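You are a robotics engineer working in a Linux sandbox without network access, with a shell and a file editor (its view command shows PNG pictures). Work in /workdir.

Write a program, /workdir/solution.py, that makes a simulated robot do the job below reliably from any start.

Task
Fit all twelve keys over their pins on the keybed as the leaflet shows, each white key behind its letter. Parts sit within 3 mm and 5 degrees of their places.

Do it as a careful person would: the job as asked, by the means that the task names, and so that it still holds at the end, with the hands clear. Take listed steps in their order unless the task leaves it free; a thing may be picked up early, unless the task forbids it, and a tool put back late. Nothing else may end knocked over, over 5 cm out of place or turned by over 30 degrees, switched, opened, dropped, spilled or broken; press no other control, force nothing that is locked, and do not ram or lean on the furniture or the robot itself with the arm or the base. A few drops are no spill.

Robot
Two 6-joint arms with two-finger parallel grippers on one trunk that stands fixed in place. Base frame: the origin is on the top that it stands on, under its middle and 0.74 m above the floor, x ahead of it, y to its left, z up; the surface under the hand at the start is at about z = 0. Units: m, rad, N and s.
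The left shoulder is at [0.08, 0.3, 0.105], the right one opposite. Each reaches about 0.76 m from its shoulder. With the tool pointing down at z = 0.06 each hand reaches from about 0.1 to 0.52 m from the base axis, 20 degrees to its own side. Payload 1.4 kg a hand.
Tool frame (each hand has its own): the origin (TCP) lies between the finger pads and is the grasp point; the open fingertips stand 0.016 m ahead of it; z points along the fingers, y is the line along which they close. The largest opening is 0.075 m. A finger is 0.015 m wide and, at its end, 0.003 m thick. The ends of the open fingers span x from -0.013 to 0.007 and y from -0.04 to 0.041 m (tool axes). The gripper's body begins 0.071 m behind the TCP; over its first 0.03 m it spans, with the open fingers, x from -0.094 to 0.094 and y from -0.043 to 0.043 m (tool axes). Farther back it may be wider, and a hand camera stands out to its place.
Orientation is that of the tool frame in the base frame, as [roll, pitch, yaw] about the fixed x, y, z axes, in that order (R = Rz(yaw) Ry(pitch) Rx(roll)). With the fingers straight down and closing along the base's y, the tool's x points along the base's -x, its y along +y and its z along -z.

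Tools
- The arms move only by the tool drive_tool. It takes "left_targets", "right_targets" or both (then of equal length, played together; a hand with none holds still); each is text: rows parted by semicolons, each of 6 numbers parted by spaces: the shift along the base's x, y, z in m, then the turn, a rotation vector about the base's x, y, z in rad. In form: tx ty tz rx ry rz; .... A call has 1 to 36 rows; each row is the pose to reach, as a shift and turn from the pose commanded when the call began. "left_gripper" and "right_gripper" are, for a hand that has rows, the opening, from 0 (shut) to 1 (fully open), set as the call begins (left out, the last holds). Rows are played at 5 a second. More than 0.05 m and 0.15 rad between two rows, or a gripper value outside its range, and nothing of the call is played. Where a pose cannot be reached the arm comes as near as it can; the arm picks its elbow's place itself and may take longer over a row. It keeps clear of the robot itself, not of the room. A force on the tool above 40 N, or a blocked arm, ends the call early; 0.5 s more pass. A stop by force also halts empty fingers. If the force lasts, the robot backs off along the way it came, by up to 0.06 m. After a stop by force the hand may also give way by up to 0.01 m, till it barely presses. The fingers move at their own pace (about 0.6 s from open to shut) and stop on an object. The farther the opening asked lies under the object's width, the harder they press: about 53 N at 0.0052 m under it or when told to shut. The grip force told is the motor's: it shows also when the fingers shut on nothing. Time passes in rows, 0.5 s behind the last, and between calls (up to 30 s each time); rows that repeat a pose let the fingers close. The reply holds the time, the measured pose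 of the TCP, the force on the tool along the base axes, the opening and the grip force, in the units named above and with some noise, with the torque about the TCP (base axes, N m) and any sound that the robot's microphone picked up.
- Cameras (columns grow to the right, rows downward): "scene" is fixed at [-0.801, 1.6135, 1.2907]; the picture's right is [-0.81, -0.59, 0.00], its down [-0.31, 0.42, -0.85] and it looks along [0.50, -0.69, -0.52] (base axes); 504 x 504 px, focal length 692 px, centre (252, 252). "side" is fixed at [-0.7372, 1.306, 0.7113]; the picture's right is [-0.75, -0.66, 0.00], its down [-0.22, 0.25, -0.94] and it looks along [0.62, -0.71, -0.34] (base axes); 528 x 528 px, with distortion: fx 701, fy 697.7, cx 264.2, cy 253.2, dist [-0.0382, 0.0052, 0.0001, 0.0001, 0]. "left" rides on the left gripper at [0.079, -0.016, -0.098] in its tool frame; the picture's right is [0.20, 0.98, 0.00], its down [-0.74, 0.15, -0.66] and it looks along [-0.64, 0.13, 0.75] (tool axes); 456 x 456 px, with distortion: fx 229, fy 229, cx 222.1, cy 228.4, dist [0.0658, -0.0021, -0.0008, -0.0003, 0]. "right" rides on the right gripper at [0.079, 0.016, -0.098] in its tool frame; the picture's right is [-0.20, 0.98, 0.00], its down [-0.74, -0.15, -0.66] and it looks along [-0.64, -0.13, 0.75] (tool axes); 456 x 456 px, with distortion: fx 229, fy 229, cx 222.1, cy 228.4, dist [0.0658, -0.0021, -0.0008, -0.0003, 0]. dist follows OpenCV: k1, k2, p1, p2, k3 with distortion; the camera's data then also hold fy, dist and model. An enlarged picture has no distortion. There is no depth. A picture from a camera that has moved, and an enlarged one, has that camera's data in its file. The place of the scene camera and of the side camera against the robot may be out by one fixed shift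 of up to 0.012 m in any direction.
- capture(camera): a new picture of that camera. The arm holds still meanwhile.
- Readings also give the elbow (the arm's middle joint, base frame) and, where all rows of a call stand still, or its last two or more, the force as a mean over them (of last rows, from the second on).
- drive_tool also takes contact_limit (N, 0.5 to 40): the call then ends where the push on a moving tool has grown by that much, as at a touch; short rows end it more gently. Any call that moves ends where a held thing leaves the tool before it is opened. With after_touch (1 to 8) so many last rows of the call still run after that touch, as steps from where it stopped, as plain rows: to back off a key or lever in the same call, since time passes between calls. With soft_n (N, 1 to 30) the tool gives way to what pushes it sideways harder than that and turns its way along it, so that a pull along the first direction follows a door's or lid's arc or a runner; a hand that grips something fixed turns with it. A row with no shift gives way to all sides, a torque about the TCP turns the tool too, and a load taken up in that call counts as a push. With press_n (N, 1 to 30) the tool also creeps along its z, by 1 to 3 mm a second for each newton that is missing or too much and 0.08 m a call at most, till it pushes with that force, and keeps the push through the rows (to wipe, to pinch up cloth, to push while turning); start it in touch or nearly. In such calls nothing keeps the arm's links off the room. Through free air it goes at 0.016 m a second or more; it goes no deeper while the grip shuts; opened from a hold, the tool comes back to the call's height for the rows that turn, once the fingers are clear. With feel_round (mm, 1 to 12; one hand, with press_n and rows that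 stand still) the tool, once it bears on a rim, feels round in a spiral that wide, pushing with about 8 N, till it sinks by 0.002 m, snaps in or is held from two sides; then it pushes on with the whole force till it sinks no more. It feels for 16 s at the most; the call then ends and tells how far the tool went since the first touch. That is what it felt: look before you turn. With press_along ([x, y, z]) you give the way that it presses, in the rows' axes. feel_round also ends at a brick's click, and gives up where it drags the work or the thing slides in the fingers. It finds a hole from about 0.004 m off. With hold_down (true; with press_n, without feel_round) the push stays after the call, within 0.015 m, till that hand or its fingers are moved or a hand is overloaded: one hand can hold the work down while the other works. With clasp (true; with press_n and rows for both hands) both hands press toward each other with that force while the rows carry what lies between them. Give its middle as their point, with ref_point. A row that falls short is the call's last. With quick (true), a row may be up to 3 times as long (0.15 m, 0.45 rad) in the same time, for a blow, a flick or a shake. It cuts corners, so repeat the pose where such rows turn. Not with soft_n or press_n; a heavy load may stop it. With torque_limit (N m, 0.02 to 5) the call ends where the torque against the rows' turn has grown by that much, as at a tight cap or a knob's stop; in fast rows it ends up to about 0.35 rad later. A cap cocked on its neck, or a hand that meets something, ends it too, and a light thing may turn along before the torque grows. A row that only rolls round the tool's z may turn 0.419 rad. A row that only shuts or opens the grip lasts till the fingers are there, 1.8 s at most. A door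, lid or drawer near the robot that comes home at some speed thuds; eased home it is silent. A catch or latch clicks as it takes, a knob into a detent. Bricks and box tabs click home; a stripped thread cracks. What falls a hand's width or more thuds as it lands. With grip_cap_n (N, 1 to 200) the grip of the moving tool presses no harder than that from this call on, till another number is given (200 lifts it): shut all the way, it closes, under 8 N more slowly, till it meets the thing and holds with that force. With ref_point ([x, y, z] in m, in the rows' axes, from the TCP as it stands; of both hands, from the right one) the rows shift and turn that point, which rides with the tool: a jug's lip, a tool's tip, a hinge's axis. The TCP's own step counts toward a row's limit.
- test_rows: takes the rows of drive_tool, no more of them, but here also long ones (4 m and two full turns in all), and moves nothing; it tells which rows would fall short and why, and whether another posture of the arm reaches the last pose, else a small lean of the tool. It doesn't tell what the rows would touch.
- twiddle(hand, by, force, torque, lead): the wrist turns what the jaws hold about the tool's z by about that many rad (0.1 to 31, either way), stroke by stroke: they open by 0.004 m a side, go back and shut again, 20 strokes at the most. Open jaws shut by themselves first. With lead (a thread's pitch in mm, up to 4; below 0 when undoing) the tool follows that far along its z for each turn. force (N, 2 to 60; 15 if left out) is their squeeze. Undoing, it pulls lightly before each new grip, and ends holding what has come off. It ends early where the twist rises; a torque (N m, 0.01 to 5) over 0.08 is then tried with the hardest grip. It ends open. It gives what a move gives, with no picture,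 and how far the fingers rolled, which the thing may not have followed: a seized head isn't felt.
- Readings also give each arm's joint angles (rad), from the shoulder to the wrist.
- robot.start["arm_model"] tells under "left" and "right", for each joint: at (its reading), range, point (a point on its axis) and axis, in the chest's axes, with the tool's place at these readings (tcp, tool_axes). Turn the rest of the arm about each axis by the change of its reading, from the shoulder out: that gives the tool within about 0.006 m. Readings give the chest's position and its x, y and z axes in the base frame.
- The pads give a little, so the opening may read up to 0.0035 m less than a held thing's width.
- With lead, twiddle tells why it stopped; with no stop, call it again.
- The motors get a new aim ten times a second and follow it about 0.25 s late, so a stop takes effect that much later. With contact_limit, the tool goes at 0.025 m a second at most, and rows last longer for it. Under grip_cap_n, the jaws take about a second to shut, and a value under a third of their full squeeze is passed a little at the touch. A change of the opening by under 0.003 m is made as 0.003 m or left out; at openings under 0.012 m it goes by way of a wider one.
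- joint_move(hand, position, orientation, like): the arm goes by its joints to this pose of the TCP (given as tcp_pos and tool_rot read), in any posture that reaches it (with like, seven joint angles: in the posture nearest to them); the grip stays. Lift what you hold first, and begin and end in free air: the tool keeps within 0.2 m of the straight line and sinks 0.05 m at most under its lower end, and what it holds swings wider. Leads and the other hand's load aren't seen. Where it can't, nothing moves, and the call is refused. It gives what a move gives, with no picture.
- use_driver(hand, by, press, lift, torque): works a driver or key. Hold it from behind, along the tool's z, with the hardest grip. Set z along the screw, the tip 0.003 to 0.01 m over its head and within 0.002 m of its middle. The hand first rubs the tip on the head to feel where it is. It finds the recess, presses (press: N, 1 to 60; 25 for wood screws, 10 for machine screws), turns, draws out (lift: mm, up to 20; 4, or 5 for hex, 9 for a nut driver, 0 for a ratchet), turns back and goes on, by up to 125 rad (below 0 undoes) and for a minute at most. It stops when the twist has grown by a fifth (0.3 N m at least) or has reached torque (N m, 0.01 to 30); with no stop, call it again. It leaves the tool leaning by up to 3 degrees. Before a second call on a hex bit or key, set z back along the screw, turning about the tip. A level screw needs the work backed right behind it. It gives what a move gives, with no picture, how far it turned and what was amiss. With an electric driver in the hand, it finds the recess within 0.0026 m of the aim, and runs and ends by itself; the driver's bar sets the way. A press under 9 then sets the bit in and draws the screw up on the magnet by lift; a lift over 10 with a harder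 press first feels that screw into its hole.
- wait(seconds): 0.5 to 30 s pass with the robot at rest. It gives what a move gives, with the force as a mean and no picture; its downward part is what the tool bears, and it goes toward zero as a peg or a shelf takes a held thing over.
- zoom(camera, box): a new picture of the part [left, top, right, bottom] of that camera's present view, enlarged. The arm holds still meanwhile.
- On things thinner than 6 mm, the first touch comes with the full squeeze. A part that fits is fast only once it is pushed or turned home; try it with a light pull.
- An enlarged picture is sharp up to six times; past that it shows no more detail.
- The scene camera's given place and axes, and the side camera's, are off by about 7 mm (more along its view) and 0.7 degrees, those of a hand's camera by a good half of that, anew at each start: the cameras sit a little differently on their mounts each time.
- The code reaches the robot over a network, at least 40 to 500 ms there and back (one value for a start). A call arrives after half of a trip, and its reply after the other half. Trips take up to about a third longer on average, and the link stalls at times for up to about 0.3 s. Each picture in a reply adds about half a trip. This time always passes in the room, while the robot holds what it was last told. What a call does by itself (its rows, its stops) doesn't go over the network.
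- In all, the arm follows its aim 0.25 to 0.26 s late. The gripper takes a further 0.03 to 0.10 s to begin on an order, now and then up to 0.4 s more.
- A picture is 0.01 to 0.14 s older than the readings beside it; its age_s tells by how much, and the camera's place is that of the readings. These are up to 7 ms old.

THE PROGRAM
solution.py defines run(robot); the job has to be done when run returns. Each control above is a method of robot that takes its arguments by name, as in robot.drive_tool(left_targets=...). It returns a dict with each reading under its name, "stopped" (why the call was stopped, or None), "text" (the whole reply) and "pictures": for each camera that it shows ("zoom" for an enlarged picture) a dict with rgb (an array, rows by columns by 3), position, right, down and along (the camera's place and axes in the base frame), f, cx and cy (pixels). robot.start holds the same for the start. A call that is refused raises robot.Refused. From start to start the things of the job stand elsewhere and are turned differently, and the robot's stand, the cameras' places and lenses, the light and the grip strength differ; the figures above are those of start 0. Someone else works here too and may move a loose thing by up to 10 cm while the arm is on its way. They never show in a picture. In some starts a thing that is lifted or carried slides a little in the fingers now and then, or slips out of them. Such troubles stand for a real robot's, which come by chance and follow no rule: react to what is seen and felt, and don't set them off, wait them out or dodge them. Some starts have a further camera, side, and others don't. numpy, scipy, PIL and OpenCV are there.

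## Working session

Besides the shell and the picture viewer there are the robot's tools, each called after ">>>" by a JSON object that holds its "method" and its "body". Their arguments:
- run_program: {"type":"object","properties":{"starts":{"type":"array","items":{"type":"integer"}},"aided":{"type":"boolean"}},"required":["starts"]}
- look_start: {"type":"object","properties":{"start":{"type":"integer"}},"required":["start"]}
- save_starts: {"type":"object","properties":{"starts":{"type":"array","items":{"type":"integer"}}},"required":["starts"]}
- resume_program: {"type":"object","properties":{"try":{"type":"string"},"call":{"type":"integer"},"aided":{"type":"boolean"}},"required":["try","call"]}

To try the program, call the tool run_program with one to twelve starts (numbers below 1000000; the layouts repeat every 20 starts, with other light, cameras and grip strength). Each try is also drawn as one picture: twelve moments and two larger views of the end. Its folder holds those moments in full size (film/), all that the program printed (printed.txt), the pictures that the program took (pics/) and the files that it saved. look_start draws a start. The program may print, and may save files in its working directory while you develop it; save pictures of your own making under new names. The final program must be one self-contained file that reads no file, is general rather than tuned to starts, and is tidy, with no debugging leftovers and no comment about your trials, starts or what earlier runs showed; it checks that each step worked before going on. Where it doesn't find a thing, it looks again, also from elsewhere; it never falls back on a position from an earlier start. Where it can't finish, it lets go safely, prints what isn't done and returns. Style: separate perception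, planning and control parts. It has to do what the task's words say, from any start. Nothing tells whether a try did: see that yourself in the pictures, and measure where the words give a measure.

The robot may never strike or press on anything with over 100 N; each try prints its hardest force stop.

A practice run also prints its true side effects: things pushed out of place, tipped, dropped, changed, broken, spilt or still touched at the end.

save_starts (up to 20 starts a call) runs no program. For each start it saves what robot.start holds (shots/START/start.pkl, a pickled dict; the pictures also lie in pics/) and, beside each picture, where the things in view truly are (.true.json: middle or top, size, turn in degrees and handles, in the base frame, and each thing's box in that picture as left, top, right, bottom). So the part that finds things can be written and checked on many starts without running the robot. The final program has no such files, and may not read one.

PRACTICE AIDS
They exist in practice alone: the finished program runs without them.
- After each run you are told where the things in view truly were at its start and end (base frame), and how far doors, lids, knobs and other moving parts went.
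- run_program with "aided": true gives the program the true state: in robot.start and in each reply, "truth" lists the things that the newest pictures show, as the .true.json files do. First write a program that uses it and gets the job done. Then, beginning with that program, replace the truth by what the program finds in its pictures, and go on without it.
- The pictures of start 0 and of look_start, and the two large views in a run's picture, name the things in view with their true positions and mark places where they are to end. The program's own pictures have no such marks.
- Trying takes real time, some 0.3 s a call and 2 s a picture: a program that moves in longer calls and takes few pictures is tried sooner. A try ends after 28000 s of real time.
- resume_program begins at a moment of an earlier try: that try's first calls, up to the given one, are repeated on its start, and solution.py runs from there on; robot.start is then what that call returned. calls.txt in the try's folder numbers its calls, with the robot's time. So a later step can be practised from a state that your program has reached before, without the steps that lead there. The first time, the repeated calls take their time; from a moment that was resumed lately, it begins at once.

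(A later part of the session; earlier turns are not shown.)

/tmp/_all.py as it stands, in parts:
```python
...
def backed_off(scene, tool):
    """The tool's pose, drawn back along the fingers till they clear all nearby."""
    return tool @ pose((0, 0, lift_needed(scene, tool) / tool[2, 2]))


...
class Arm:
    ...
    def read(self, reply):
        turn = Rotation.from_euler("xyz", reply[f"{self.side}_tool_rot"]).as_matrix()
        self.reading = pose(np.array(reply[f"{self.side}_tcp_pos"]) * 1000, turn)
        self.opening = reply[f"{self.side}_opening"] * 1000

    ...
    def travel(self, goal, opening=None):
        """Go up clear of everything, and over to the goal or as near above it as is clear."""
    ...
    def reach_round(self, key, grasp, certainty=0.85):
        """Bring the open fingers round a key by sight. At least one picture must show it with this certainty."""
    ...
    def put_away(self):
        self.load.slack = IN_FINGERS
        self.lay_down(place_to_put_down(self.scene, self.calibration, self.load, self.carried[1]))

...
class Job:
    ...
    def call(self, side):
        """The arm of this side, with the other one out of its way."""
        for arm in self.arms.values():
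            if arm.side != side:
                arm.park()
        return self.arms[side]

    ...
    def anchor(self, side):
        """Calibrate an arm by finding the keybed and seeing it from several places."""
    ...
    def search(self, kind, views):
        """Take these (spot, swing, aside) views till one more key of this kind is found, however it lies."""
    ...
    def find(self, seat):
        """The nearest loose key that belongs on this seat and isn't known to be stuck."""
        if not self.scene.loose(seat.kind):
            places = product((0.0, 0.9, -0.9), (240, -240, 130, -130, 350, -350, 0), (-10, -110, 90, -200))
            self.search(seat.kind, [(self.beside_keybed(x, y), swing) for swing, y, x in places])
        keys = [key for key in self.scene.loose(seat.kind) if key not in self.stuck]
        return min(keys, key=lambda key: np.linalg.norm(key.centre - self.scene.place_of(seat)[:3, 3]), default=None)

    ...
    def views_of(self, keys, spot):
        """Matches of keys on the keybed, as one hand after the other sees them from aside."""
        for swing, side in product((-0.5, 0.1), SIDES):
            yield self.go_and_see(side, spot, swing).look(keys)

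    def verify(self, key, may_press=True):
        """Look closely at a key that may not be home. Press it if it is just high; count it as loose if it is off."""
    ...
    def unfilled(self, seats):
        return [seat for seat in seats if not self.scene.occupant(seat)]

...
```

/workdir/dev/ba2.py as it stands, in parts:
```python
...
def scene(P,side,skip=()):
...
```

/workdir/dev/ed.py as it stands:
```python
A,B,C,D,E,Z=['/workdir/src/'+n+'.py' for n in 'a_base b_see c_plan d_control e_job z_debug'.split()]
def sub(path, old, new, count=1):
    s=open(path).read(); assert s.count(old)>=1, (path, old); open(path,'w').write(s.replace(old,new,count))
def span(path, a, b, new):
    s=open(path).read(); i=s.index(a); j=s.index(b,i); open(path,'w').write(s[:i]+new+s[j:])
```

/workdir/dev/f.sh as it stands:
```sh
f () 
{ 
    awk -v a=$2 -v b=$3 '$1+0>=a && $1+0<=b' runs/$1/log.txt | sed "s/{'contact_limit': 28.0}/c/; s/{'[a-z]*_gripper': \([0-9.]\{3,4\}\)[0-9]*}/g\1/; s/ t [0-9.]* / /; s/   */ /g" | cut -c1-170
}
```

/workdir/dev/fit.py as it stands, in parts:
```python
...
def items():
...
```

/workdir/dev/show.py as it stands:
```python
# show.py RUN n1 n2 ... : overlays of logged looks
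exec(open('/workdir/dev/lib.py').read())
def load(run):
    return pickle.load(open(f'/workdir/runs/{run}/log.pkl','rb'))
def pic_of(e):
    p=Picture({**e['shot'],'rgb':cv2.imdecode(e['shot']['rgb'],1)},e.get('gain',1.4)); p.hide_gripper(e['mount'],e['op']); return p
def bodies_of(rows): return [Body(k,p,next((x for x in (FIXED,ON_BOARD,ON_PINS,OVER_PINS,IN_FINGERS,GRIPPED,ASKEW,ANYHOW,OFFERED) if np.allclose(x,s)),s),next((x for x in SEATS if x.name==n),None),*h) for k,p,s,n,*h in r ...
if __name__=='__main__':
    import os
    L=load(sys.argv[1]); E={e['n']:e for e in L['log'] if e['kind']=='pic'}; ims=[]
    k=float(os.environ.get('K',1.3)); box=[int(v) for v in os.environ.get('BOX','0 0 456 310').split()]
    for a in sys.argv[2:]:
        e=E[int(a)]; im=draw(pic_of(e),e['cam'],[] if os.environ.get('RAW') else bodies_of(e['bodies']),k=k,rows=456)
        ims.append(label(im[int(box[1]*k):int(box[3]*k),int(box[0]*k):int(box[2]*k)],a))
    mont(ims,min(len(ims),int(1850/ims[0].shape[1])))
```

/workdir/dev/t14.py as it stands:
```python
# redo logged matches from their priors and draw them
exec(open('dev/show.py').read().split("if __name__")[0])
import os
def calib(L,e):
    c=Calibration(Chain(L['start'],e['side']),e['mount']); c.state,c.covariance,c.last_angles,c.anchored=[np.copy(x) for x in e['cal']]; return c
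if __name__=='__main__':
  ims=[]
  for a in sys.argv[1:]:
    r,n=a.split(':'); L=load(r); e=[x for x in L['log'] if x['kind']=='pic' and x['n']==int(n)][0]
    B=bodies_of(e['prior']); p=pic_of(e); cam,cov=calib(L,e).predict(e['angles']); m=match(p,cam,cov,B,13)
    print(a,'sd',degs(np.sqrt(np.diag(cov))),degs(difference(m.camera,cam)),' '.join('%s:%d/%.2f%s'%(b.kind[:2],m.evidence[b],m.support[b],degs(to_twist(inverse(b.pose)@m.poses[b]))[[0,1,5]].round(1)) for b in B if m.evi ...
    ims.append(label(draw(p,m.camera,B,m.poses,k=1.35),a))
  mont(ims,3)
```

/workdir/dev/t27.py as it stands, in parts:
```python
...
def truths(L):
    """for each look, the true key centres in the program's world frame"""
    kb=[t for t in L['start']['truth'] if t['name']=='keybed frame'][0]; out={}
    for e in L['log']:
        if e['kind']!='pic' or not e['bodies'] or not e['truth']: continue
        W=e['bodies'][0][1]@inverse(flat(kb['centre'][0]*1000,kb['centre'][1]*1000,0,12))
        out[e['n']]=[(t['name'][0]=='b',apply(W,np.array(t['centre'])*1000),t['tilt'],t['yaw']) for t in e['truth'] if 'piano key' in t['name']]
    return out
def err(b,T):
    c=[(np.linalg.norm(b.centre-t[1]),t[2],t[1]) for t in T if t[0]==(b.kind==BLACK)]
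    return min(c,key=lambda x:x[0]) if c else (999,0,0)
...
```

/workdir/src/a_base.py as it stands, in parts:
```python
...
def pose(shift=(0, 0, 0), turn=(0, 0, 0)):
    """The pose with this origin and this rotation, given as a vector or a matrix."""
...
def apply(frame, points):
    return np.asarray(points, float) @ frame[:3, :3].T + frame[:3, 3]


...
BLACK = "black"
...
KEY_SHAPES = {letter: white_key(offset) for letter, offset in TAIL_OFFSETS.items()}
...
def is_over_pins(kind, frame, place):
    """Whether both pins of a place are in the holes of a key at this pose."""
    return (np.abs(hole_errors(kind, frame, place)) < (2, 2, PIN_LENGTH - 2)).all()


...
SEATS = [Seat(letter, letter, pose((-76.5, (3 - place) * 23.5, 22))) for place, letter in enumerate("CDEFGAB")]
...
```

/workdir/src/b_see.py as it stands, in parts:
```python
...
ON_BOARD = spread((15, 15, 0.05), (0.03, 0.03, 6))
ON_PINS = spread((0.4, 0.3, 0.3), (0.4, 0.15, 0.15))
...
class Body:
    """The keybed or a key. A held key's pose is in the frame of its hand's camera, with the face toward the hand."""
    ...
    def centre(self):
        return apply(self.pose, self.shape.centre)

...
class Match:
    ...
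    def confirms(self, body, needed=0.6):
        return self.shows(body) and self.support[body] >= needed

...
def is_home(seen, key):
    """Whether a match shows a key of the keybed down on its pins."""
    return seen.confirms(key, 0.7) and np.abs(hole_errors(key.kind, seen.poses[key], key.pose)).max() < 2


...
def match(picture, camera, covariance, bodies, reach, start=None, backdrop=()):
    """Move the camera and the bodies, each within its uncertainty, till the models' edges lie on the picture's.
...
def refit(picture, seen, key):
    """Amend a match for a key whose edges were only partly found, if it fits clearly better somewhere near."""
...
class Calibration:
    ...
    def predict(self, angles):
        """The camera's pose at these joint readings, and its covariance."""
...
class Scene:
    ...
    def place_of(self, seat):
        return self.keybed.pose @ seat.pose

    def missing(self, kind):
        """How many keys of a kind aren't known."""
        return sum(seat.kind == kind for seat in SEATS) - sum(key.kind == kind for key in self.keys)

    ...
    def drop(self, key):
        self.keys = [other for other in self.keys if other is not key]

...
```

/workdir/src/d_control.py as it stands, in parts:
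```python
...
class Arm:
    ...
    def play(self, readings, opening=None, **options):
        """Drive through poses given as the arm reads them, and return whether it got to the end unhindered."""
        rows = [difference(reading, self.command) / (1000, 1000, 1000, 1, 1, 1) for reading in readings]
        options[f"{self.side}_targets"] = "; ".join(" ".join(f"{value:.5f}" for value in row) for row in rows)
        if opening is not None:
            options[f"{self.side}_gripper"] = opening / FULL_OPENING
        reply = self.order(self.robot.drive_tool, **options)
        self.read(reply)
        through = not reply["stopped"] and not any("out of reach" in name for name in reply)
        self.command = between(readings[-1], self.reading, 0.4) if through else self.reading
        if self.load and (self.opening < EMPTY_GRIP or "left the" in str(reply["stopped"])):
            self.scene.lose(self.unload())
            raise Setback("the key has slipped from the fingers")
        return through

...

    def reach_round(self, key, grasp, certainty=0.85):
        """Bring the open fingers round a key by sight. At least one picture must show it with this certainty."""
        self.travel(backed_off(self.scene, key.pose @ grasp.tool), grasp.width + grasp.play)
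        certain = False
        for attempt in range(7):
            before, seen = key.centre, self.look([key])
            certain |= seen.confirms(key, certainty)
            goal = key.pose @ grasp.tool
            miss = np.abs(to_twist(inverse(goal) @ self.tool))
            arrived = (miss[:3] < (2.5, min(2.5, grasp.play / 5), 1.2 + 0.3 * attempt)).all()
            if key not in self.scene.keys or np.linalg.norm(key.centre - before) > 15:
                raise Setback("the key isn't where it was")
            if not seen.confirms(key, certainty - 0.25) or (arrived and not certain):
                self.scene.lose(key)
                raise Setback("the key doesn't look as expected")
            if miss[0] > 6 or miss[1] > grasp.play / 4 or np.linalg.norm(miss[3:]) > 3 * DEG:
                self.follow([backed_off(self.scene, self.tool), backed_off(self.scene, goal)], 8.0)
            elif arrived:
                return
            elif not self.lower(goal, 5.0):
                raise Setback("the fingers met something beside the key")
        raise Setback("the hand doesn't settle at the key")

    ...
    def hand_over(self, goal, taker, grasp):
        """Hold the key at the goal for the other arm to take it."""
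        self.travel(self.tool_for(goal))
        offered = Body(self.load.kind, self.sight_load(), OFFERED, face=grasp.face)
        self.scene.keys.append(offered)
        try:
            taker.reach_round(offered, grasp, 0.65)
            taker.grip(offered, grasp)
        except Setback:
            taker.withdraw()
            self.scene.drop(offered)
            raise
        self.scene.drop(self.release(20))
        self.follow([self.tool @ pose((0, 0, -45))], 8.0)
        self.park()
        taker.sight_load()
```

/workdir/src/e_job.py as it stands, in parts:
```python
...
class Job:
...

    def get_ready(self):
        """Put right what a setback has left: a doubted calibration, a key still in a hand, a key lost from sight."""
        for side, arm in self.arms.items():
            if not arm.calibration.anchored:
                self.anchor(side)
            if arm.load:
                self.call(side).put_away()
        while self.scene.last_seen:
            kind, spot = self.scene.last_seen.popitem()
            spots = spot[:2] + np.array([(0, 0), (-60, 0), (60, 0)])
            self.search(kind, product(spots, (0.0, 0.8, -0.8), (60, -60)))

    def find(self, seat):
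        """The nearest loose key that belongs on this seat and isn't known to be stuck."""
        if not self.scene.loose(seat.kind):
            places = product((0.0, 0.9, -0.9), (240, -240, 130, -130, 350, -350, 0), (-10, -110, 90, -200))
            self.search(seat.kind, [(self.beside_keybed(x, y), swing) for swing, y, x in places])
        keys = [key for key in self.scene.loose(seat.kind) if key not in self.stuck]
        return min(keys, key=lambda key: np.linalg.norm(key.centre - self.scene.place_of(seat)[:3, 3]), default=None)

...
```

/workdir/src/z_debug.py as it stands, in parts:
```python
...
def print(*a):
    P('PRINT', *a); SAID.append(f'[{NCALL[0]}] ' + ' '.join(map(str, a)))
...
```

```bash
cd /workdir; for r in runs/019_*; do echo $r; grep -h "PRINT" $r/log.txt | sed 's/the key has slipped from the fingers/slip/; s/DROP \([a-zA-Z]*\) (\(.*\)) yaw.*/D(\2)/' | awk '{n=$1; $1=""; $2=""; if($0!=p && $0 !~ /slip\./){printf "%s%s |", n, substr($0,1,44)}; p=$0}'; echo; done; python dev/t27.py 019_start{121,122,123,124,125,126,127,140}
```

```text
runs/019_start121
71  D(267 -57 63) |95  gripped D (4.9 -3.6 -0.3 4.9 -4.3 -0.9) |194  D(417 -47 73) |301  D(424 83 65) |379  D(309 -161 63) |500  D(422 35 42) |543  D(248 30 62) |580  All twelve keys are fitted. |
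runs/019_start122
46  D(374 281 57) |88  D(254 -32 63) |105  Key D: the key doesn't look as expected. |195  gripped D (-0.3 1.9 -0.6 0.4 -11.2 -1.6) |198  slid D (8.6 -3.3 -0.0 8.6 -1.7 -0.8) |273  D(367 113 64) |312  D(399 1 70) |455  D(428 281 60) |490  D(378 -153 63) |551  D(263 -121 69) |593  D(389 -72 74) |634  All twelve keys are fitted. |
runs/019_start123
119  D(244 128 71) |208  D(228 300 53) |257  D(393 74 57) |290  D(462 229 58) |339  D(395 26 49) |361  D(300 -152 55) |413  D(314 249 65) |496  D(417 65 61) |620  Key F sharp: the key doesn't go over its p |849  Key F sharp: the place for the key isn't f |907  Key F sharp: the key doesn't go over its p |908  Key F sharp: the left arm didn't get throu |910  D(335 169 73) |1011  D(231 54 57) |1298  Not done: the keys F sharp aren't fitted. |
runs/019_start124
50  D(393 136 37) |87  D(262 131 62) |125  D(356 138 66) |170  D(418 -95 72) |214  D(457 189 63) |336  D(284 292 48) |442  D(323 -54 75) |535  D(415 -4 78) |542  Key A sharp: no hand can bring the key to  |575  Not done: the keys A sharp aren't fitted. |
runs/019_start125
137  D(385 61 64) |180  D(476 320 42) |223  D(311 312 27) |259  D(356 -49 64) |296  gripped B (-1.3 -10.5 0.1 -0.4 0.4 -0.2) |318  gripped B (13.5 -0.2 -0.8 13.7 -0.9 -8.2) |384  D(403 131 59) |468  slid black (-3.3 -0.2 3.0 -2.0 -0.2 -11.7) |470  slid black (-2.1 0.4 0.4 -2.1 0.4 0.2) |476  slid black (-2.5 0.1 0.5 -2.2 0.3 -7.1) |480  Key C sharp: the key isn't in the fingers  |483  gripped black (0.5 0.2 5.1 0.5 0.1 7.2) |565  Key C sharp: the key doesn't go over its p |604  slid black (1.4 -0.0 -1.7 1.6 -0.1 3.1) |606  slid black (1.8 -0.1 -2.3 1.9 0.0 3.2) |608  slid black (1.7 -0.2 -2.2 1.8 -0.1 3.2) |637  Key C sharp: the key doesn't go over its p |640  gripped black (-4.8 0.3 18.6 -2.9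 0.4 0.7) |680  slid black (-0.8 -1.9 0.2 -0.7 0.4 0.2) |770  Key C sharp: the key doesn't go over its p |1075  D(386 -136 65) |1119  D(305 -71 76) |1213  D(408 9 74) |1825  Not done: the keys C sharp, A sharp aren't |
runs/019_start126
49  D(373 268 60) |132  D(385 87 52) |177  D(476 307 52) |234  D(322 -119 61) |278  D(379 159 69) |321  D(423 250 69) |361  D(410 50 72) |455  D(360 -25 73) |476  slid black (0.3 -1.6 0.2 0.3 1.1 -0.2) |521  D(455 -68 75) |612  All twelve keys are fitted. |
runs/019_start127
46  D(394 189 61) |92  D(268 12 66) |113  Key D: the hand doesn't settle at the key. |218  D(283 248 67) |265  D(413 -78 73) |279  Key F: the key doesn't look as expected. |301  Key F: the key isn't where it was. |328  gripped F (-7.6 3.2 0.3 -7.5 1.9 -0.2) |331  slid F (-3.3 1.3 -0.0 -3.3 1.4 -0.6) |394  D(505 308 12) |437  D(369 160 69) |454  gripped A (-0.1 4.0 -0.3 -0.1 7.0 0.1) |472  slid A (3.4 0.0 -0.2 3.4 1.8 -0.7) |535  D(268 -169 53) |587  D(347 218 72) |645  D(270 -58 57) |715  D(382 -108 71) |752  D(312 -60 74) |828  D(439 -59 74) |916  All twelve keys are fitted. |
runs/019_start140
50  D(383 237 61) |92  D(324 -108 61) |156  D(374 161 63) |171  gripped E (-0.8 0.0 -11.2 1.4 -0.8 12.3) |174  slid E (-10.1 -0.1 6.0 -9.5 -0.3 -6.2) |189  gripped E (0.9 -3.6 -0.1 0.8 -5.7 1.0) |298  D(363 -109 56) |391  D(324 -50 68) |468  D(408 154 61) |537  slid black (-1.0 -0.1 1.3 -0.9 -0.2 -1.8) |539  slid black (-1.3 -0.2 2.2 -1.3 -0.3 0.5) |544  Key D sharp: the key doesn't go over its p |655  slid black (-0.7 0.1 0.9 -0.7 0.3 -2.3) |660  Key D sharp: the key doesn't go over its p |710  slid black (-1.0 -0.1 1.5 -1.0 -0.2 -1.2) |712  slid black (-0.8 0.0 1.0 -0.8 -0.1 -2.1) |717  Key D sharp: the key doesn't go over its p |826  slid black (-0.9 0.2 1.2 -0.9 0.2 -1.9)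 |831  Key D sharp: the key doesn't go over its p |883  slid black (-0.9 0.1 1.2 -0.8 0.0 -2.3) |888  Key D sharp: the key doesn't go over its p |938  slid black (-0.8 0.1 0.9 -0.7 0.2 -1.9) |940  slid black (-0.6 0.2 0.6 -0.5 0.3 -3.2) |945  Key D sharp: the key doesn't go over its p |997  slid black (-0.6 0.1 0.7 -0.5 0.2 -1.7) |1002  Key D sharp: the key doesn't go over its p |1052  slid black (-0.8 0.1 1.1 -0.8 0.0 -1.5) |1054  slid black (-0.6 0.3 0.7 -0.5 0.5 -3.1) |1059  Key D sharp: the key doesn't go over its p |1063  D(215 116 42) |1144  D(427 -57 66) |1390  Not done: the keys D sharp aren't fitted. |
019_start121 GOOD 81:D^1 z28 t100 d2 | 204:F^1 z8 t90 d1 
   BAD 109:bl^0 z16 t0 d16 | 125:bl^0 z16 t0 d14 | 143:G^0 z10 t0 d17 | 247:bl^0 z16 t0 d14
019_start122 GOOD 98:D^1 z29 t100 d2 | 115:D^1 z29 t100 d2 | 132:D^1 z29 t100 d2 | 151:D^1 z28 t100 d2 | 168:D^1 z29 t100 d2 | 183:D^1 z28 t100 d2 | 599:bl^0 z38 t25 d1 
   BAD 
019_start123 GOOD 634:bl^1 z6 t90 d1 | 918:bl^1 z6 t90 d0 | 1000:bl^1 z6 t90 d1 | 1017:bl^1 z6 t90 d1 
   BAD 214:G^0 z10 t0 d19 | 221:G^0 z10 t0 d18 | 740:bl^0 z16 t0 d15
019_start124 GOOD 222:G^1 z34 t75 d1 | 236:G^0 z14 t34 d2 | 450:bl^1 z6 t90 d1 | 542:bl^3 z49 t48 d0 | 558:bl^3 z49 t48 d1 
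   BAD 
019_start125 GOOD 269:B^1 z11 t90 d1 | 669:bl^1 z47 t90 d1 | 791:bl^1 z6 t115 d2 | 1125:bl^1 z6 t90 d2 
   BAD 
019_start126 GOOD 368:bl^3 z47 t90 d1 | 465:bl^3 z45 t78 d1 | 527:bl^1 z6 t90 d1 
   BAD 478:bl^0 z16 t0 d17 | 480:bl^0 z16 t0 d29
019_start127 GOOD 275:F^3 z33 t73 d2 | 284:F^3 z34 t73 d2 | 293:F^3 z34 t74 d1 | 304:F^3 z33 t74 d2 | 318:F^3 z33 t74 d2 | 445:A^3 z33 t108 d1 | 593:bl^3 z6 t90 d1 | 651:bl^3 z6 t90 d1 | 758:bl^3 z6 t90 d2 | 834:bl^1 z6 t90 d1 
   BAD 301:F^3 z29 t74 d18 | 315:F^3 z29 t74 d19 | 474:bl^0 z16 t0 d28 | 476:bl^0 z16 t0 d26
019_start140 GOOD 162:E^2 z41 t158 d1 | 308:F^0 z35 t21 d1 
   BAD 
```

```bash
cd /workdir; source dev/f.sh; f 019_start123 494 560 | grep -v "drive\|GO_AND" | cut -c1-150 | head -30; echo; f 019_start124 533 575 | grep -v "drive\|GO_AND" | cut -c1-150 | head -20;  RAW=1 K=1.3 python dev/show.py 019_start123 $(grep " look " runs/019_start123/log.txt | awk '$1>496{print $1}' | head -3); cp pics/m.png pics/m1.png;  K=1.3 python dev/show.py 019_start124 540 542 558; python -c "
import cv2,numpy as np
cv2.imwrite('pics/m.png',np.vstack([cv2.imread('pics/m1.png'),cv2.imread('pics/m.png')]))"
```

```text
 495 look l 4.9s (0.0 0.1 -0.3 -0.1 -0.0 -0.0) ke:765/0.99 *bl:58/0.98 hand (-53.7 0.2 -31.3 0.1 8.1 0.1)
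 495 at (-1.5 -0.5 21.1) (-1.5 -1.0 20.2)
 496 PRINT DROP black (417 65 61) yaw 1
 498 PRINT Key F sharp: the key has slipped from the fingers.
 498 SEARCH black <itertools.product object at 0x7f4e9354e180>
 500 look l 7.6s (0.8 0.4 0.1 -0.0 -0.2 0.1) ke:721/0.96 C:105/0.98 bl:55/0.98 D:42/0.97 E:22/0.95 F:43/0.97 G:65/0.61 A:92/0.98 B:112/0.98 bl:52/0.98
 502 look l 27.8s (2.2 0.1 -0.3 -0.0 0.3 0.2) ke:1020/0.98 C:54/0.97 bl:53/0.98 D:68/0.88 E:58/0.98 F:131/0.98 G:162/0.99 A:135/0.98 B:88/0.85 bl:52/0
 504 look l 31.5s (-0.7 -0.5 0.5 -0.4 -0.1 -0.3) ke:961/1.00 C:57/0.98 bl:69/0.99 D:110/0.95 E:60/0.98 F:67/0.97 G:120/0.98 A:128/0.98 B:135/0.98 bl:2
 506 look l 33.7s (0.8 0.3 0.4 -0.0 -0.0 0.2) ke:852/0.91 bl:58/0.86 E:75/0.92 F:40/0.60 G:120/0.98 A:145/0.98 B:114/0.80 bl:55/0.92 
 508 look l 30.7s (2.9 -0.1 0.5 0.1 0.0 -0.1) ke:669/0.95 C:37/0.97 bl:73/0.98 D:36/0.97 F:41/0.97 G:51/0.58 A:110/0.98 B:132/0.98 bl:51/0.98 
 510 look l 26.3s (0.1 -0.3 -0.5 -0.1 0.1 0.1) ke:833/0.97 C:139/0.99 bl:54/0.96 bl:76/0.98 D:52/0.98 E:29/0.92 F:55/0.98 G:63/0.73 A:80/0.98 B:93/0.9
 512 look l 32.5s (0.8 -2.0 0.7 -0.2 0.2 -0.3) ke:834/0.95 C:139/0.99 bl:37/0.96 D:52/0.98 F:32/0.96 G:52/0.62 A:78/0.95 B:144/0.96 bl:51/0.95 
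 514 look l 17.4s (0.9 0.4 -0.7 0.1 0.0 0.2) ke:921/0.92 C:77/0.97 bl:56/0.98 bl:45/0.97 D:56/0.98 E:48/0.98 F:53/0.98 G:108/0.98 A:127/0.99 bl:46/0.9
 516 look l 15.3s (-0.6 -0.8 0.8 -0.4 -0.2 -0.3) ke:993/0.89 C:45/0.60 bl:64/0.98 D:65/0.53 E:52/0.67 F:61/0.69 G:127/0.78 A:134/0.82 B:150/0.97 
 518 look l 14.4s (1.5 1.0 -0.5 0.0 0.1 0.3) ke:906/0.86 C:49/0.64 bl:55/0.85 D:31/0.54 E:45/0.65 F:51/0.61 G:74/0.39 A:79/0.72 B:156/0.88 bl:50/0.92 
 520 look l 16.4s (2.0 -0.6 1.2 0.3 -0.0 -0.2) ke:811/0.91 C:97/0.95 bl:74/0.81 bl:99/0.99 D:53/0.85 E:30/0.82 F:52/0.88 G:59/0.78 A:99/0.89 B:108/0.9
 522 look l 26.9s (0.3 0.1 -1.1 -0.1 0.2 0.2) ke:908/0.96 C:137/0.98 bl:54/0.96 bl:58/0.98 D:47/0.98 E:28/0.93 F:56/0.91 G:76/0.68 A:93/0.98 B:113/0.9
 524 look l 26.5s (1.1 -2.1 1.2 -0.2 -0.3 -0.3) ke:451/0.95 C:57/0.98 bl:31/0.93 D:24/0.96 F:33/0.96 G:44/0.61 A:55/0.98 B:56/0.97 bl:38/0.97 
 526 look l 15.9s (1.1 0.7 -0.8 -0.1 0.0 0.1) ke:724/0.97 bl:34/0.97 D:28/0.96 E:31/0.96 F:78/0.98 G:107/0.98 A:131/0.98 B:140/0.82 bl:28/0.95 +bl:104
 526 PLAN 2.2s right face 0 station 45 bite 10.0 pitch 8 play 20 stopover 
 527 PICK right black(231 -154 16) 
 527 REACH_ROUND right black(231 -154 16) 
 529 look r 1.2s (-0.4 -0.9 -1.6 0.1 -0.4 0.1) ke:115/0.96 bl:112/0.99 
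 531 look r 1.4s (-0.3 -1.3 -0.4 0.2 0.0 0.0) ke:39/0.93 bl:112/0.97 
 533 look r 1.2s (-0.5 -1.0 -0.1 0.1 -0.0 0.1) ke:37/0.90 bl:111/0.99 
 536 look r 1.3s (-0.2 -0.8 0.8 -0.0 0.0 -0.1) ke:193/0.98 *bl:63/0.98 hand (-53.2 -0.1 -29.7 -0.1 8.9 -0.0)
 536 LAY_DOWN right (283 -79 0)
 538 look r 1.5s (-1.2 -0.5 2.0 0.2 -0.1 0.4) ke:727/0.96 F:73/0.62 *bl:64/0.98 hand (-53.3 -0.1 -29.7 -0.1 8.9 -0.0)
 539 RELEASE right 16
 542 look r 1.2s (1.1 -1.1 -0.4 0.0 0.1 -0.2) ke:347/0.98 bl:114/0.99 

 534 look r 2.0s (2.2 -0.2 0.8 -0.0 -0.1 -0.2) ke:535/0.96 *bl:62/0.98 hand (-54.7 0.2 -21.4 0.4 21.0 0.3)
 534 INSERT right A sharp
 535 PRINT DROP black (415 -4 78) yaw 2
 537 PRINT Key A sharp: the key has slipped from the fingers.
 537 SEARCH black <itertools.product object at 0x7f0b9da31240>
 540 look l 8.9s (-0.4 -0.4 -1.1 0.0 0.1 0.2) ke:702/0.90 C:66/0.97 bl:56/0.98 B:106/0.52 bl:56/0.93 D:56/0.96 E:49/0.96 F:38/0.97 G:39/0.97 bl:49/0.9
 542 look l 18.3s (0.2 0.4 -1.6 -0.1 0.0 -0.2) ke:519/0.95 A:30/0.92 B:127/0.99 bl:49/0.75 E:33/0.96 G:72/0.97 bl:53/0.84 +bl^3:94/0.95 
 542 PRINT Key A sharp: no hand can bring the key to its seat.
 542 INSPECT 
 544 look l 5.6s (-0.4 -1.8 1.4 0.2 0.1 0.1) ke:805/0.94 A:21/0.90 C:137/0.98 bl:52/0.98 B:44/0.97 bl:48/0.95 D:108/0.98 E:34/0.94 F:48/0.98 G:44/0.94
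 547 look r 3.4s (-0.7 0.3 -1.4 -0.5 -0.1 -0.0) ke:508/0.95 C:40/0.97 bl:27/0.88 B:23/0.95 bl:59/0.84 D:24/0.93 E:47/0.98 F:24/0.70 G:45/0.98 bl:43/0.
 547 VERIFY A(388 18 32)
 550 look l 2.4s (1.7 2.6 -0.3 0.1 0.1 0.1) ke:583/0.96 A:21/0.90 B:66/0.60 bl:33/0.30 
 550 holes off A (-0.30 0.06 0.09) (-0.30 0.09 0.18) 21/90% NOT HOME
 553 look r 4.1s (0.6 0.2 1.0 0.0 0.1 -0.2) ke:638/0.95 A:32/0.97 B:98/0.66 
 553 holes off A (-0.10 0.13 0.10) (-0.10 0.16 0.14) 32/97% 
 553 FILL A sharp
 553 SEARCH black <itertools.product object at 0x7f0b9d44dc00>
 556 look l 5.7s (0.3 0.2 0.6 -0.1 -0.1 -0.0) ke:762/0.90 C:86/0.98 bl:56/0.98 B:102/0.46 bl:53/0.96 D:99/0.98 E:52/0.97 F:37/0.97 G:39/0.97 bl:49/0.9
 558 look l 32.4s (0.3 0.3 -1.6 -0.0 0.0 -0.2) ke:580/0.92 A:43/0.92 bl:26/0.93 B:116/0.99 bl:47/0.81 E:38/0.97 G:81/0.97 bl:56/0.62 +bl^3:94/0.97 
```

View /workdir/pics/m.png

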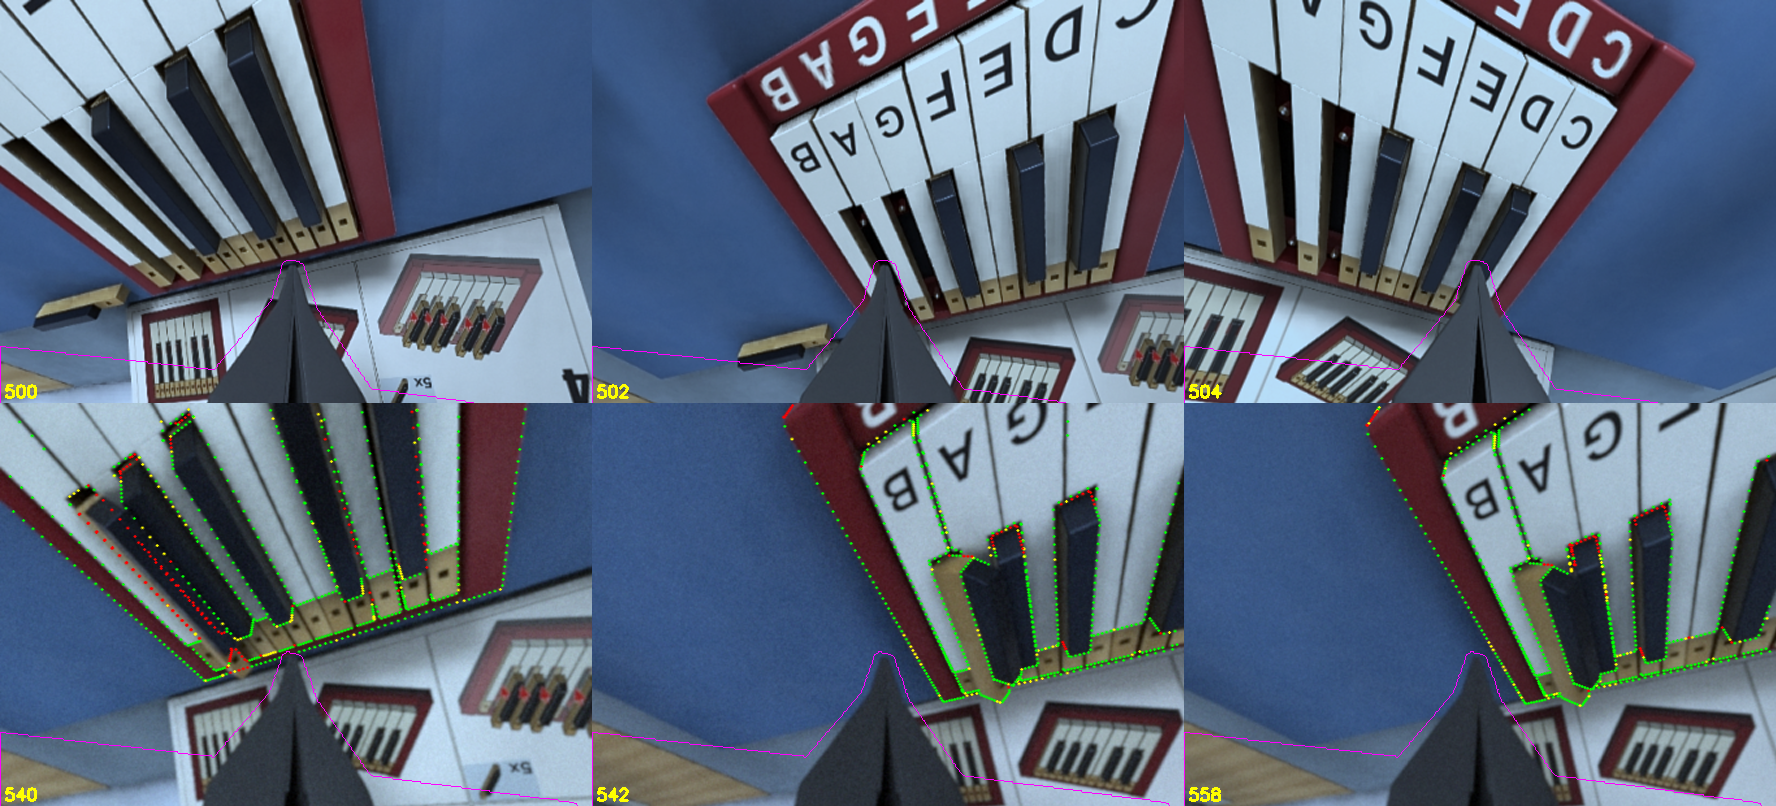

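```bash
cd /workdir; source dev/f.sh; f 019_start122 98 135 | grep -v "drive\|GO_AND" | sed 's/ke:.* \(+D\)/.. \1/' | cut -c1-130 | head -24; f 019_start127 275 305 | grep -v "drive\|GO_AND" | sed 's/ke:.* \(+F\)/.. \1/'| cut -c1-130 | head -24
cat > dev/t32.py <<'EOF'
# is an empty seat taken for a filled one? use the inspection views
exec(open('dev/t14.py').read().split("if __name__=='__main__':\n  ims")[0])
for r in sys.argv[1:]:
    L=load(r); out=[]
    for e in L['log']:
        if e['kind']!='pic' or len(e['focus'])<5: continue
        B=bodies_of(e['prior']); p=pic_of(e); cam,cov=calib(L,e).predict(e['angles']); s=''
        for seat in SEATS:
            if any(b.seat is seat for b in B): continue
            k=Body(seat.kind,B[0].pose@seat.pose,ON_PINS,seat); m=match(p,cam,cov,B+[k],13); refit(p,m,k)
            s+=' %s:%d/%.2f%s'%(seat.name[:3],m.evidence[k],m.support[k],'!HOME' if is_home(m,k) else '!over' if m.confirms(k) and is_over_pins(k.kind,m.poses[k],k.pose) else '')
        if s: print(r,e['n'],e['side'][0],s,flush=True)
EOF
export OMP_NUM_THREADS=1 OPENBLAS_NUM_THREADS=1; python dev/t32.py 019_start{121,122,123,124,125,126,127,140}
```

```text
 98 look r 54.0s (-2.0 -1.4 0.9 0.4 -0.2 0.2) .. +D^1:267/0.96 
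 98 PLAN 1.1s left face 1 station 140 bite 8.0 pitch 8 play 20 handover
 99 PICK left D(237 -14 29) 
 99 REACH_ROUND left D(237 -14 29) 
 101 look l 2.7s (0.3 -1.8 -2.3 1.1 -0.1 0.2) ke:31/0.42 D^1:83/0.68 
 103 look l 2.5s (1.0 -0.5 0.0 -0.4 0.0 -0.1) ke:25/0.88 D^1:106/0.81 
 105 look l 2.2s (-0.4 -0.8 0.1 -0.1 -0.1 -0.1) ke:25/0.88 D^1:109/0.81 
 105 PRINT Key D: the key doesn't look as expected.
 105 SEARCH D <itertools.product object at 0x7fe5a747db40>
 109 look r 2.8s (-0.3 -0.1 0.6 -0.2 0.1 -0.2) ke:263/0.86 E:23/0.91 B:27/0.96 bl:28/0.97 
 111 look r 45.6s (-0.5 1.3 -0.2 0.1 -0.1 0.1) ke:356/0.85 E:23/0.93 B:79/0.99 F:103/0.98 bl:87/0.99 bl:75/0.99 C:34/0.95 
 113 look r 42.3s (0.1 1.2 -0.8 -0.2 -0.1 -0.1) ke:298/0.91 A:109/0.99 bl:44/0.98 B:85/0.99 bl:30/0.97 F:223/0.98 bl:120/0.99 C:84
 115 look r 34.3s (-1.7 -1.2 1.3 0.4 -0.0 0.2) .. +D^1:266/0.98 
 115 PLAN 0.3s left face 1 station 140 bite 8.0 pitch 8 play 20 handover
 116 PICK left D(237 -15 29) 
 116 REACH_ROUND left D(237 -15 29) 
 118 look l 2.4s (-0.1 -0.0 -0.4 -0.2 0.1 -0.0) ke:28/0.92 D^1:108/0.80 
 120 look l 4.6s (-2.0 0.0 0.5 -0.0 0.0 0.1) ke:23/0.88 D^1:106/0.81 
 122 look l 1.9s (-0.9 -0.0 0.3 -0.1 0.1 -0.0) ke:25/0.90 D^1:87/0.77 
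 122 PRINT Key D: the key doesn't look as expected.
 122 SEARCH D <itertools.product object at 0x7fe5a34c8e80>
 126 look r 3.0s (-0.5 -0.0 -0.0 0.0 0.0 -0.3) ke:263/0.87 E:25/0.91 B:28/0.96 bl:29/0.97 bl:24/0.90 
 128 look r 26.5s (0.2 1.4 0.3 0.0 0.0 0.0) ke:375/0.87 E:22/0.83 B:77/0.99 F:103/0.98 bl:91/0.99 bl:76/0.99 C:41/0.96 
 130 look r 27.5s (-0.1 0.9 -1.1 -0.1 -0.0 -0.2) ke:289/0.89 A:109/0.99 bl:44/0.98 B:87/0.99 bl:32/0.97 F:222/0.98 bl:121/0.99 C:8
 275 look r 49.2s (-1.7 0.7 0.9 0.2 -0.1 0.2) .. +F^3:232/0.99 
 275 PLAN 1.0s right face 3 station 140 bite 8.0 pitch 8 play 20 handover
 275 PICK right F(395 -74 33) 
 275 REACH_ROUND right F(395 -74 33) 
 277 look r 2.0s (0.3 -0.1 -0.6 -0.1 -0.2 0.0) ke:668/0.98 F^3:79/0.96 
 279 look r 3.6s (1.1 -2.2 -0.6 0.0 0.0 -0.2) ke:520/0.97 F^3:68/0.53 
 279 PRINT Key F: the key doesn't look as expected.
 279 SEARCH F <itertools.product object at 0x7f3f2c573600>
 282 look r 9.1s (-0.3 0.4 -1.1 0.0 0.4 -0.2) ke:736/0.97 bl:69/0.88 bl:100/0.90 C:98/0.98 D:95/0.96 E:195/0.99 
 284 look r 59.7s (-1.7 1.3 1.2 0.1 -0.3 0.3) .. +F^3:180/0.99 
 284 PLAN 0.2s right face 3 station 140 bite 8.0 pitch 8 play 20 handover
 284 PICK right F(395 -74 34) 
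 284 REACH_ROUND right F(395 -74 34) 
 286 look r 2.1s (0.5 -1.1 -1.2 -0.0 0.0 0.2) ke:683/0.98 F^3:75/0.88 
 288 look r 2.3s (1.1 -2.1 -0.8 -0.1 0.1 -0.2) ke:550/0.97 F^3:67/0.53 
 288 PRINT Key F: the key doesn't look as expected.
 288 SEARCH F <itertools.product object at 0x7f3f2c2871c0>
 291 look r 3.7s (-0.5 -0.2 -0.8 0.1 0.3 -0.1) ke:765/0.95 bl:61/0.90 bl:105/0.86 C:105/0.98 D:98/0.97 E:195/0.99 
 293 look r 37.0s (-1.6 1.5 1.3 0.0 -0.2 0.2) .. +F^3:181/0.99 
 293 PLAN 0.7s right face 3 station 140 bite 8.0 pitch 8 play 20 handover
 293 PICK right F(392 -75 34) 
 293 REACH_ROUND right F(392 -75 34) 
 295 look r 2.8s (0.5 -1.2 -1.3 -0.1 -0.0 0.2) ke:686/0.99 F^3:79/0.97 
 297 look r 3.1s (1.4 -2.2 -0.3 -0.1 0.1 -0.1) ke:581/0.98 F^3:68/0.84 
019_start121 411 l  C s:54/0.84 D s:41/0.84!HOME F s:32/0.82!over G s:46/0.63 A s:23/0.18
019_start121 414 r  C s:37/0.22 D s:40/0.60 F s:48/0.62!over G s:35/0.11 A s:38/0.07
019_start122 419 l  C s:54/0.89 D s:50/0.82!over F s:38/0.16 G s:34/0.10 A s:28/0.11
019_start122 422 r  C s:28/0.26 D s:34/0.07 F s:53/0.35 G s:30/0.07 A s:30/0.07
019_start123 393 l  C s:54/0.83 D s:40/0.78!HOME F s:40/0.07 G s:34/0.11 A s:27/0.10
019_start123 396 r  C s:36/0.19 D s:46/0.11 F s:36/0.11 G s:54/0.47 A s:36/0.07
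019_start123 1093 l  F s:63/0.88!HOME
019_start123 1096 r  F s:47/0.95!HOME
019_start123 1289 l  F s:59/0.92!HOME
019_start123 1292 r  F s:47/0.95!HOME
019_start124 324 l  C s:51/0.80 D s:38/0.71!over F s:44/0.18 G s:46/0.41 A s:22/0.09
019_start124 327 r  C s:32/0.26 D s:47/0.21 F s:31/0.16 G s:45/0.07 A s:34/0.07
019_start124 544 l  A s:20/0.32
019_start124 547 r  A s:9/0.14
019_start124 560 l  A s:20/0.18
019_start124 563 r  A s:9/0.23
019_start125 359 l  C s:51/0.87 D s:39/0.78!over F s:43/0.10 G s:33/0.19 A s:25/0.12
019_start125 362 r  C s:33/0.17 D s:60/0.07 F s:47/0.44 G s:40/0.11 A s:33/0.07
019_start125 1440 l  C s:76/0.94!HOME A s:29/0.93!HOME
019_start125 1443 r  C s:41/0.88!HOME A s:43/0.98!HOME
019_start125 1818 l  C s:71/0.91!HOME A s:25/0.85!HOME
019_start125 1821 r  C s:43/0.95!HOME A s:41/0.93!HOME
019_start126 266 l  C s:46/0.83!over D s:36/0.75!HOME F s:27/0.72!over G s:31/0.12 A s:24/0.10
019_start126 269 r  C s:35/0.19 D s:51/0.16 F s:54/0.39 G s:39/0.07 A s:32/0.61!over
019_start127 575 l  C s:49/0.92 D s:47/0.86!over F s:45/0.80!over G s:28/0.11 A s:25/0.61!over
019_start127 578 r  C s:28/0.32 D s:34/0.61!over F s:55/0.50 G s:48/0.46 A s:33/0.07
019_start140 428 l  C s:47/0.83 D s:45/0.74 F s:31/0.65!over G s:36/0.11 A s:32/0.68
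019_start140 431 r  C s:25/0.13 D s:32/0.23 F s:44/0.63!over G s:36/0.07 A s:40/0.15
019_start140 1191 l  D s:52/0.98!HOME
019_start140 1194 r  D s:29/0.92!HOME
019_start140 1383 l  D s:52/0.98!HOME
019_start140 1386 r  D s:30/0.90!HOME
```

```bash
cd /workdir; K=1.3 python dev/show.py 019_start122 98 103 118; cp pics/m.png pics/m1.png;  K=1.3 python dev/show.py 019_start127 277 279 297; python -c "
import cv2,numpy as np
cv2.imwrite('pics/m.png',np.vstack([cv2.imread('pics/m1.png'),cv2.imread('pics/m.png')]))"
```

```text
(no output)
```

View /workdir/pics/m.png

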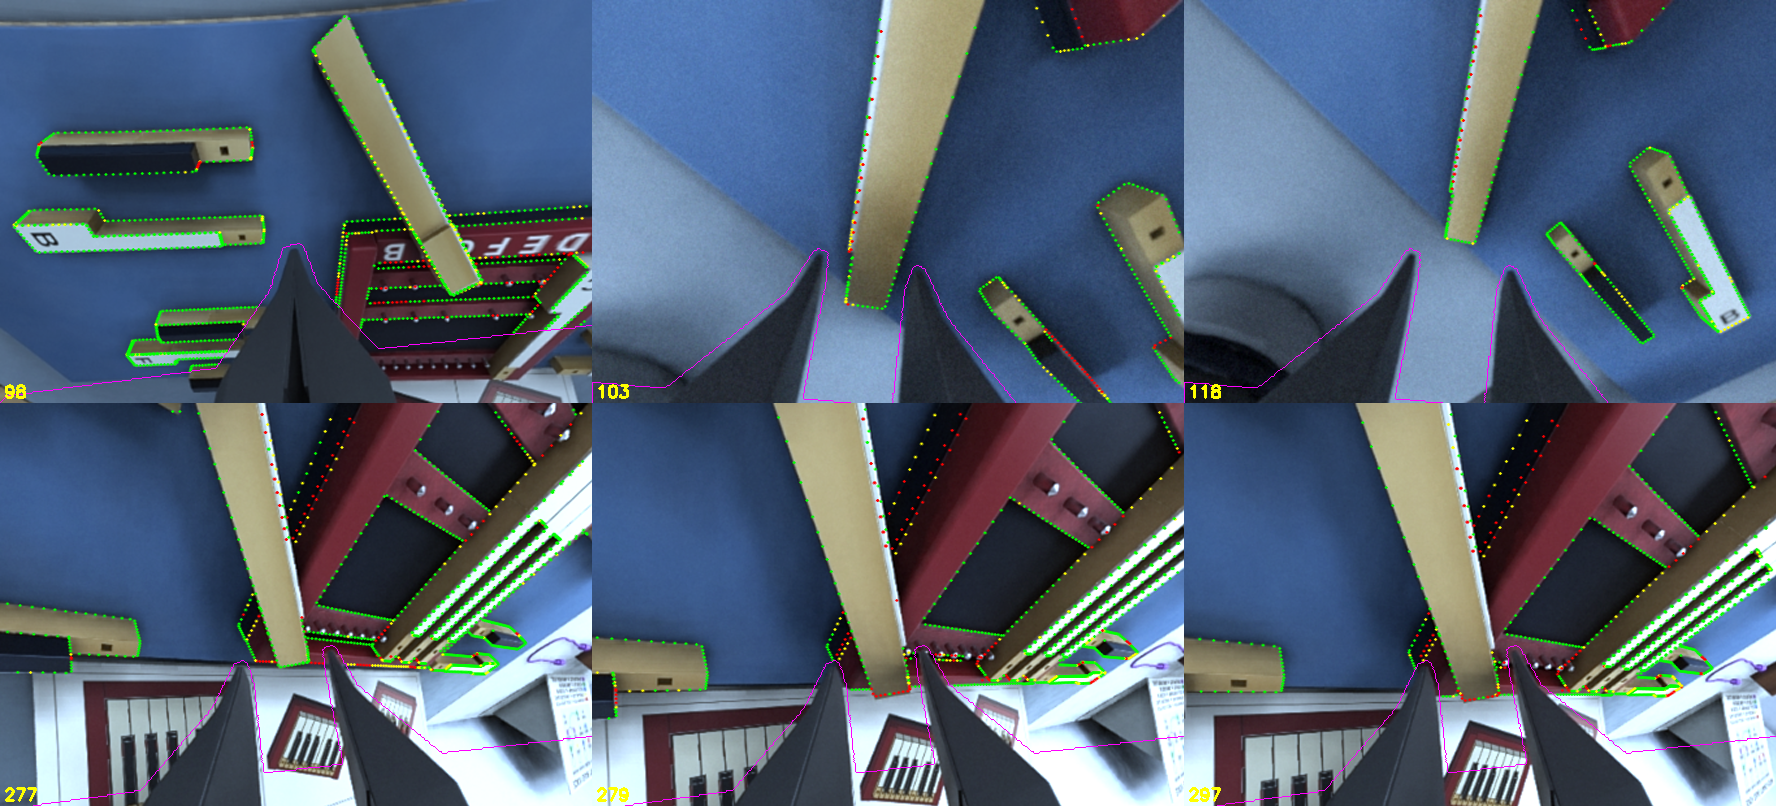

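```bash
cd /workdir; cat > /tmp/p.py <<'EOF'
exec(open('/workdir/dev/ed.py').read())
span(D,"    def reach_round(","        self.travel(backed_off(self.scene, key.pose",'''    def reach_round(self, key, grasp):
        """Bring the open fingers round a key by sight. At least one picture must show it clearly."""
        certainty = 0.85 if key.slack is ON_BOARD and not key.face else 0.65
''')
sub(D,"taker.reach_round(offered, grasp, 0.65)","taker.reach_round(offered, grasp)")
span(E,"    def get_ready(self):","    def find(",'''    def has_fallen_on(self, seat):
        """Whether both hands see a key on the pins of a seat that was free. If so, it counts as fitted."""
        key = Body(seat.kind, self.scene.place_of(seat), ON_PINS, seat)
        self.scene.keys.append(key)
        try:
            views = list(islice(self.views_of([key], key.centre), 2))
        finally:
            self.scene.drop(key)
        if not all(seen.confirms(key, 0.8) and is_over_pins(key.kind, seen.poses[key], key.pose) for seen in views):
            return False
        self.scene.keys.append(key)
        self.verify(key)
        return True

    def recover(self, kind, spot):
        """Look for a key that was last seen at a spot: first on the seats there, then all round."""
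        seats = [seat for seat in self.unfilled(SEATS) if seat.kind == kind
                 and np.linalg.norm((apply(self.scene.place_of(seat), KEY_SHAPES[kind].centre) - spot)[:2]) < 30]
        if self.scene.missing(kind) and not any(map(self.has_fallen_on, seats)):
            spots = spot[:2] + np.array([(0, 0), (-60, 0), (60, 0)])
            self.search(kind, product(spots, (0.0, 0.8, -0.8), (60, -60)))

    def get_ready(self):
        """Put right what a setback has left: a doubted calibration, a key still in a hand, a key lost from sight."""
        for side, arm in self.arms.items():
            if not arm.calibration.anchored:
                self.anchor(side)
            if arm.load:
                self.call(side).put_away()
        while self.scene.last_seen:
            self.recover(*self.scene.last_seen.popitem())

''')
EOF
python /tmp/p.py
cat > /tmp/q.py <<'EOF'
exec(open('dev/t27.py').read().split("if __name__=='__main__':\n  for r")[0])
for r in sys.argv[1:]:
    L=load(r); TT=truths(L); s=''; last=None
    for e in L['log']:
        if e['kind']!='pic' or e['n'] not in TT or e['n']<34: continue
        P0=bodies_of(e['prior']); T=TT[e['n']]
        bad=[(b.kind[:2],tuple(b.centre.round()[:2].astype(int).tolist()),round(err(b,T)[0])) for b in P0[1:] if b.loose and 7<err(b,T)[0]<45]
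        st=(sum(b.kind==BLACK for b in P0),len(P0)-1,[x[:2] for x in bad])
        if st!=last and (bad or st[1]<11): s+=' %d:%d/%d%s'%(e['n'],st[0],st[1],bad or '')
        last=st
    print(r,s)
EOF
python /tmp/q.py 019_start{121,123,126,127}; grep GONE runs/019_start1*/log.txt | sed 's/ look.*GONE/ GONE/' | cut -c10-60 | tr '\n' ' '
```

```text
019_start121  236:5/12[('F', (280, 2), 7)] 256:5/12[('G', (508, 296), 7)]
019_start123  124:4/10 212:4/10 262:4/10 294:4/10 344:4/10 365:4/10 417:3/10 500:3/10 627:4/11[('bl', (212, 149), 15)] 630:3/10 740:4/11[('bl', (354, 47), 41)] 743:3/10 914:2/9 920:3/10 1015:3/10
019_start126  34:3/9
019_start127  304:5/12[('F', (379, -85), 18)] 318:5/12[('F', (379, -86), 19)] 333:5/12[('F', (279, 1), 12)]
start125/log.txt: 776   GONE ['black']    start126/log.txt: 405   GONE ['black']    
```

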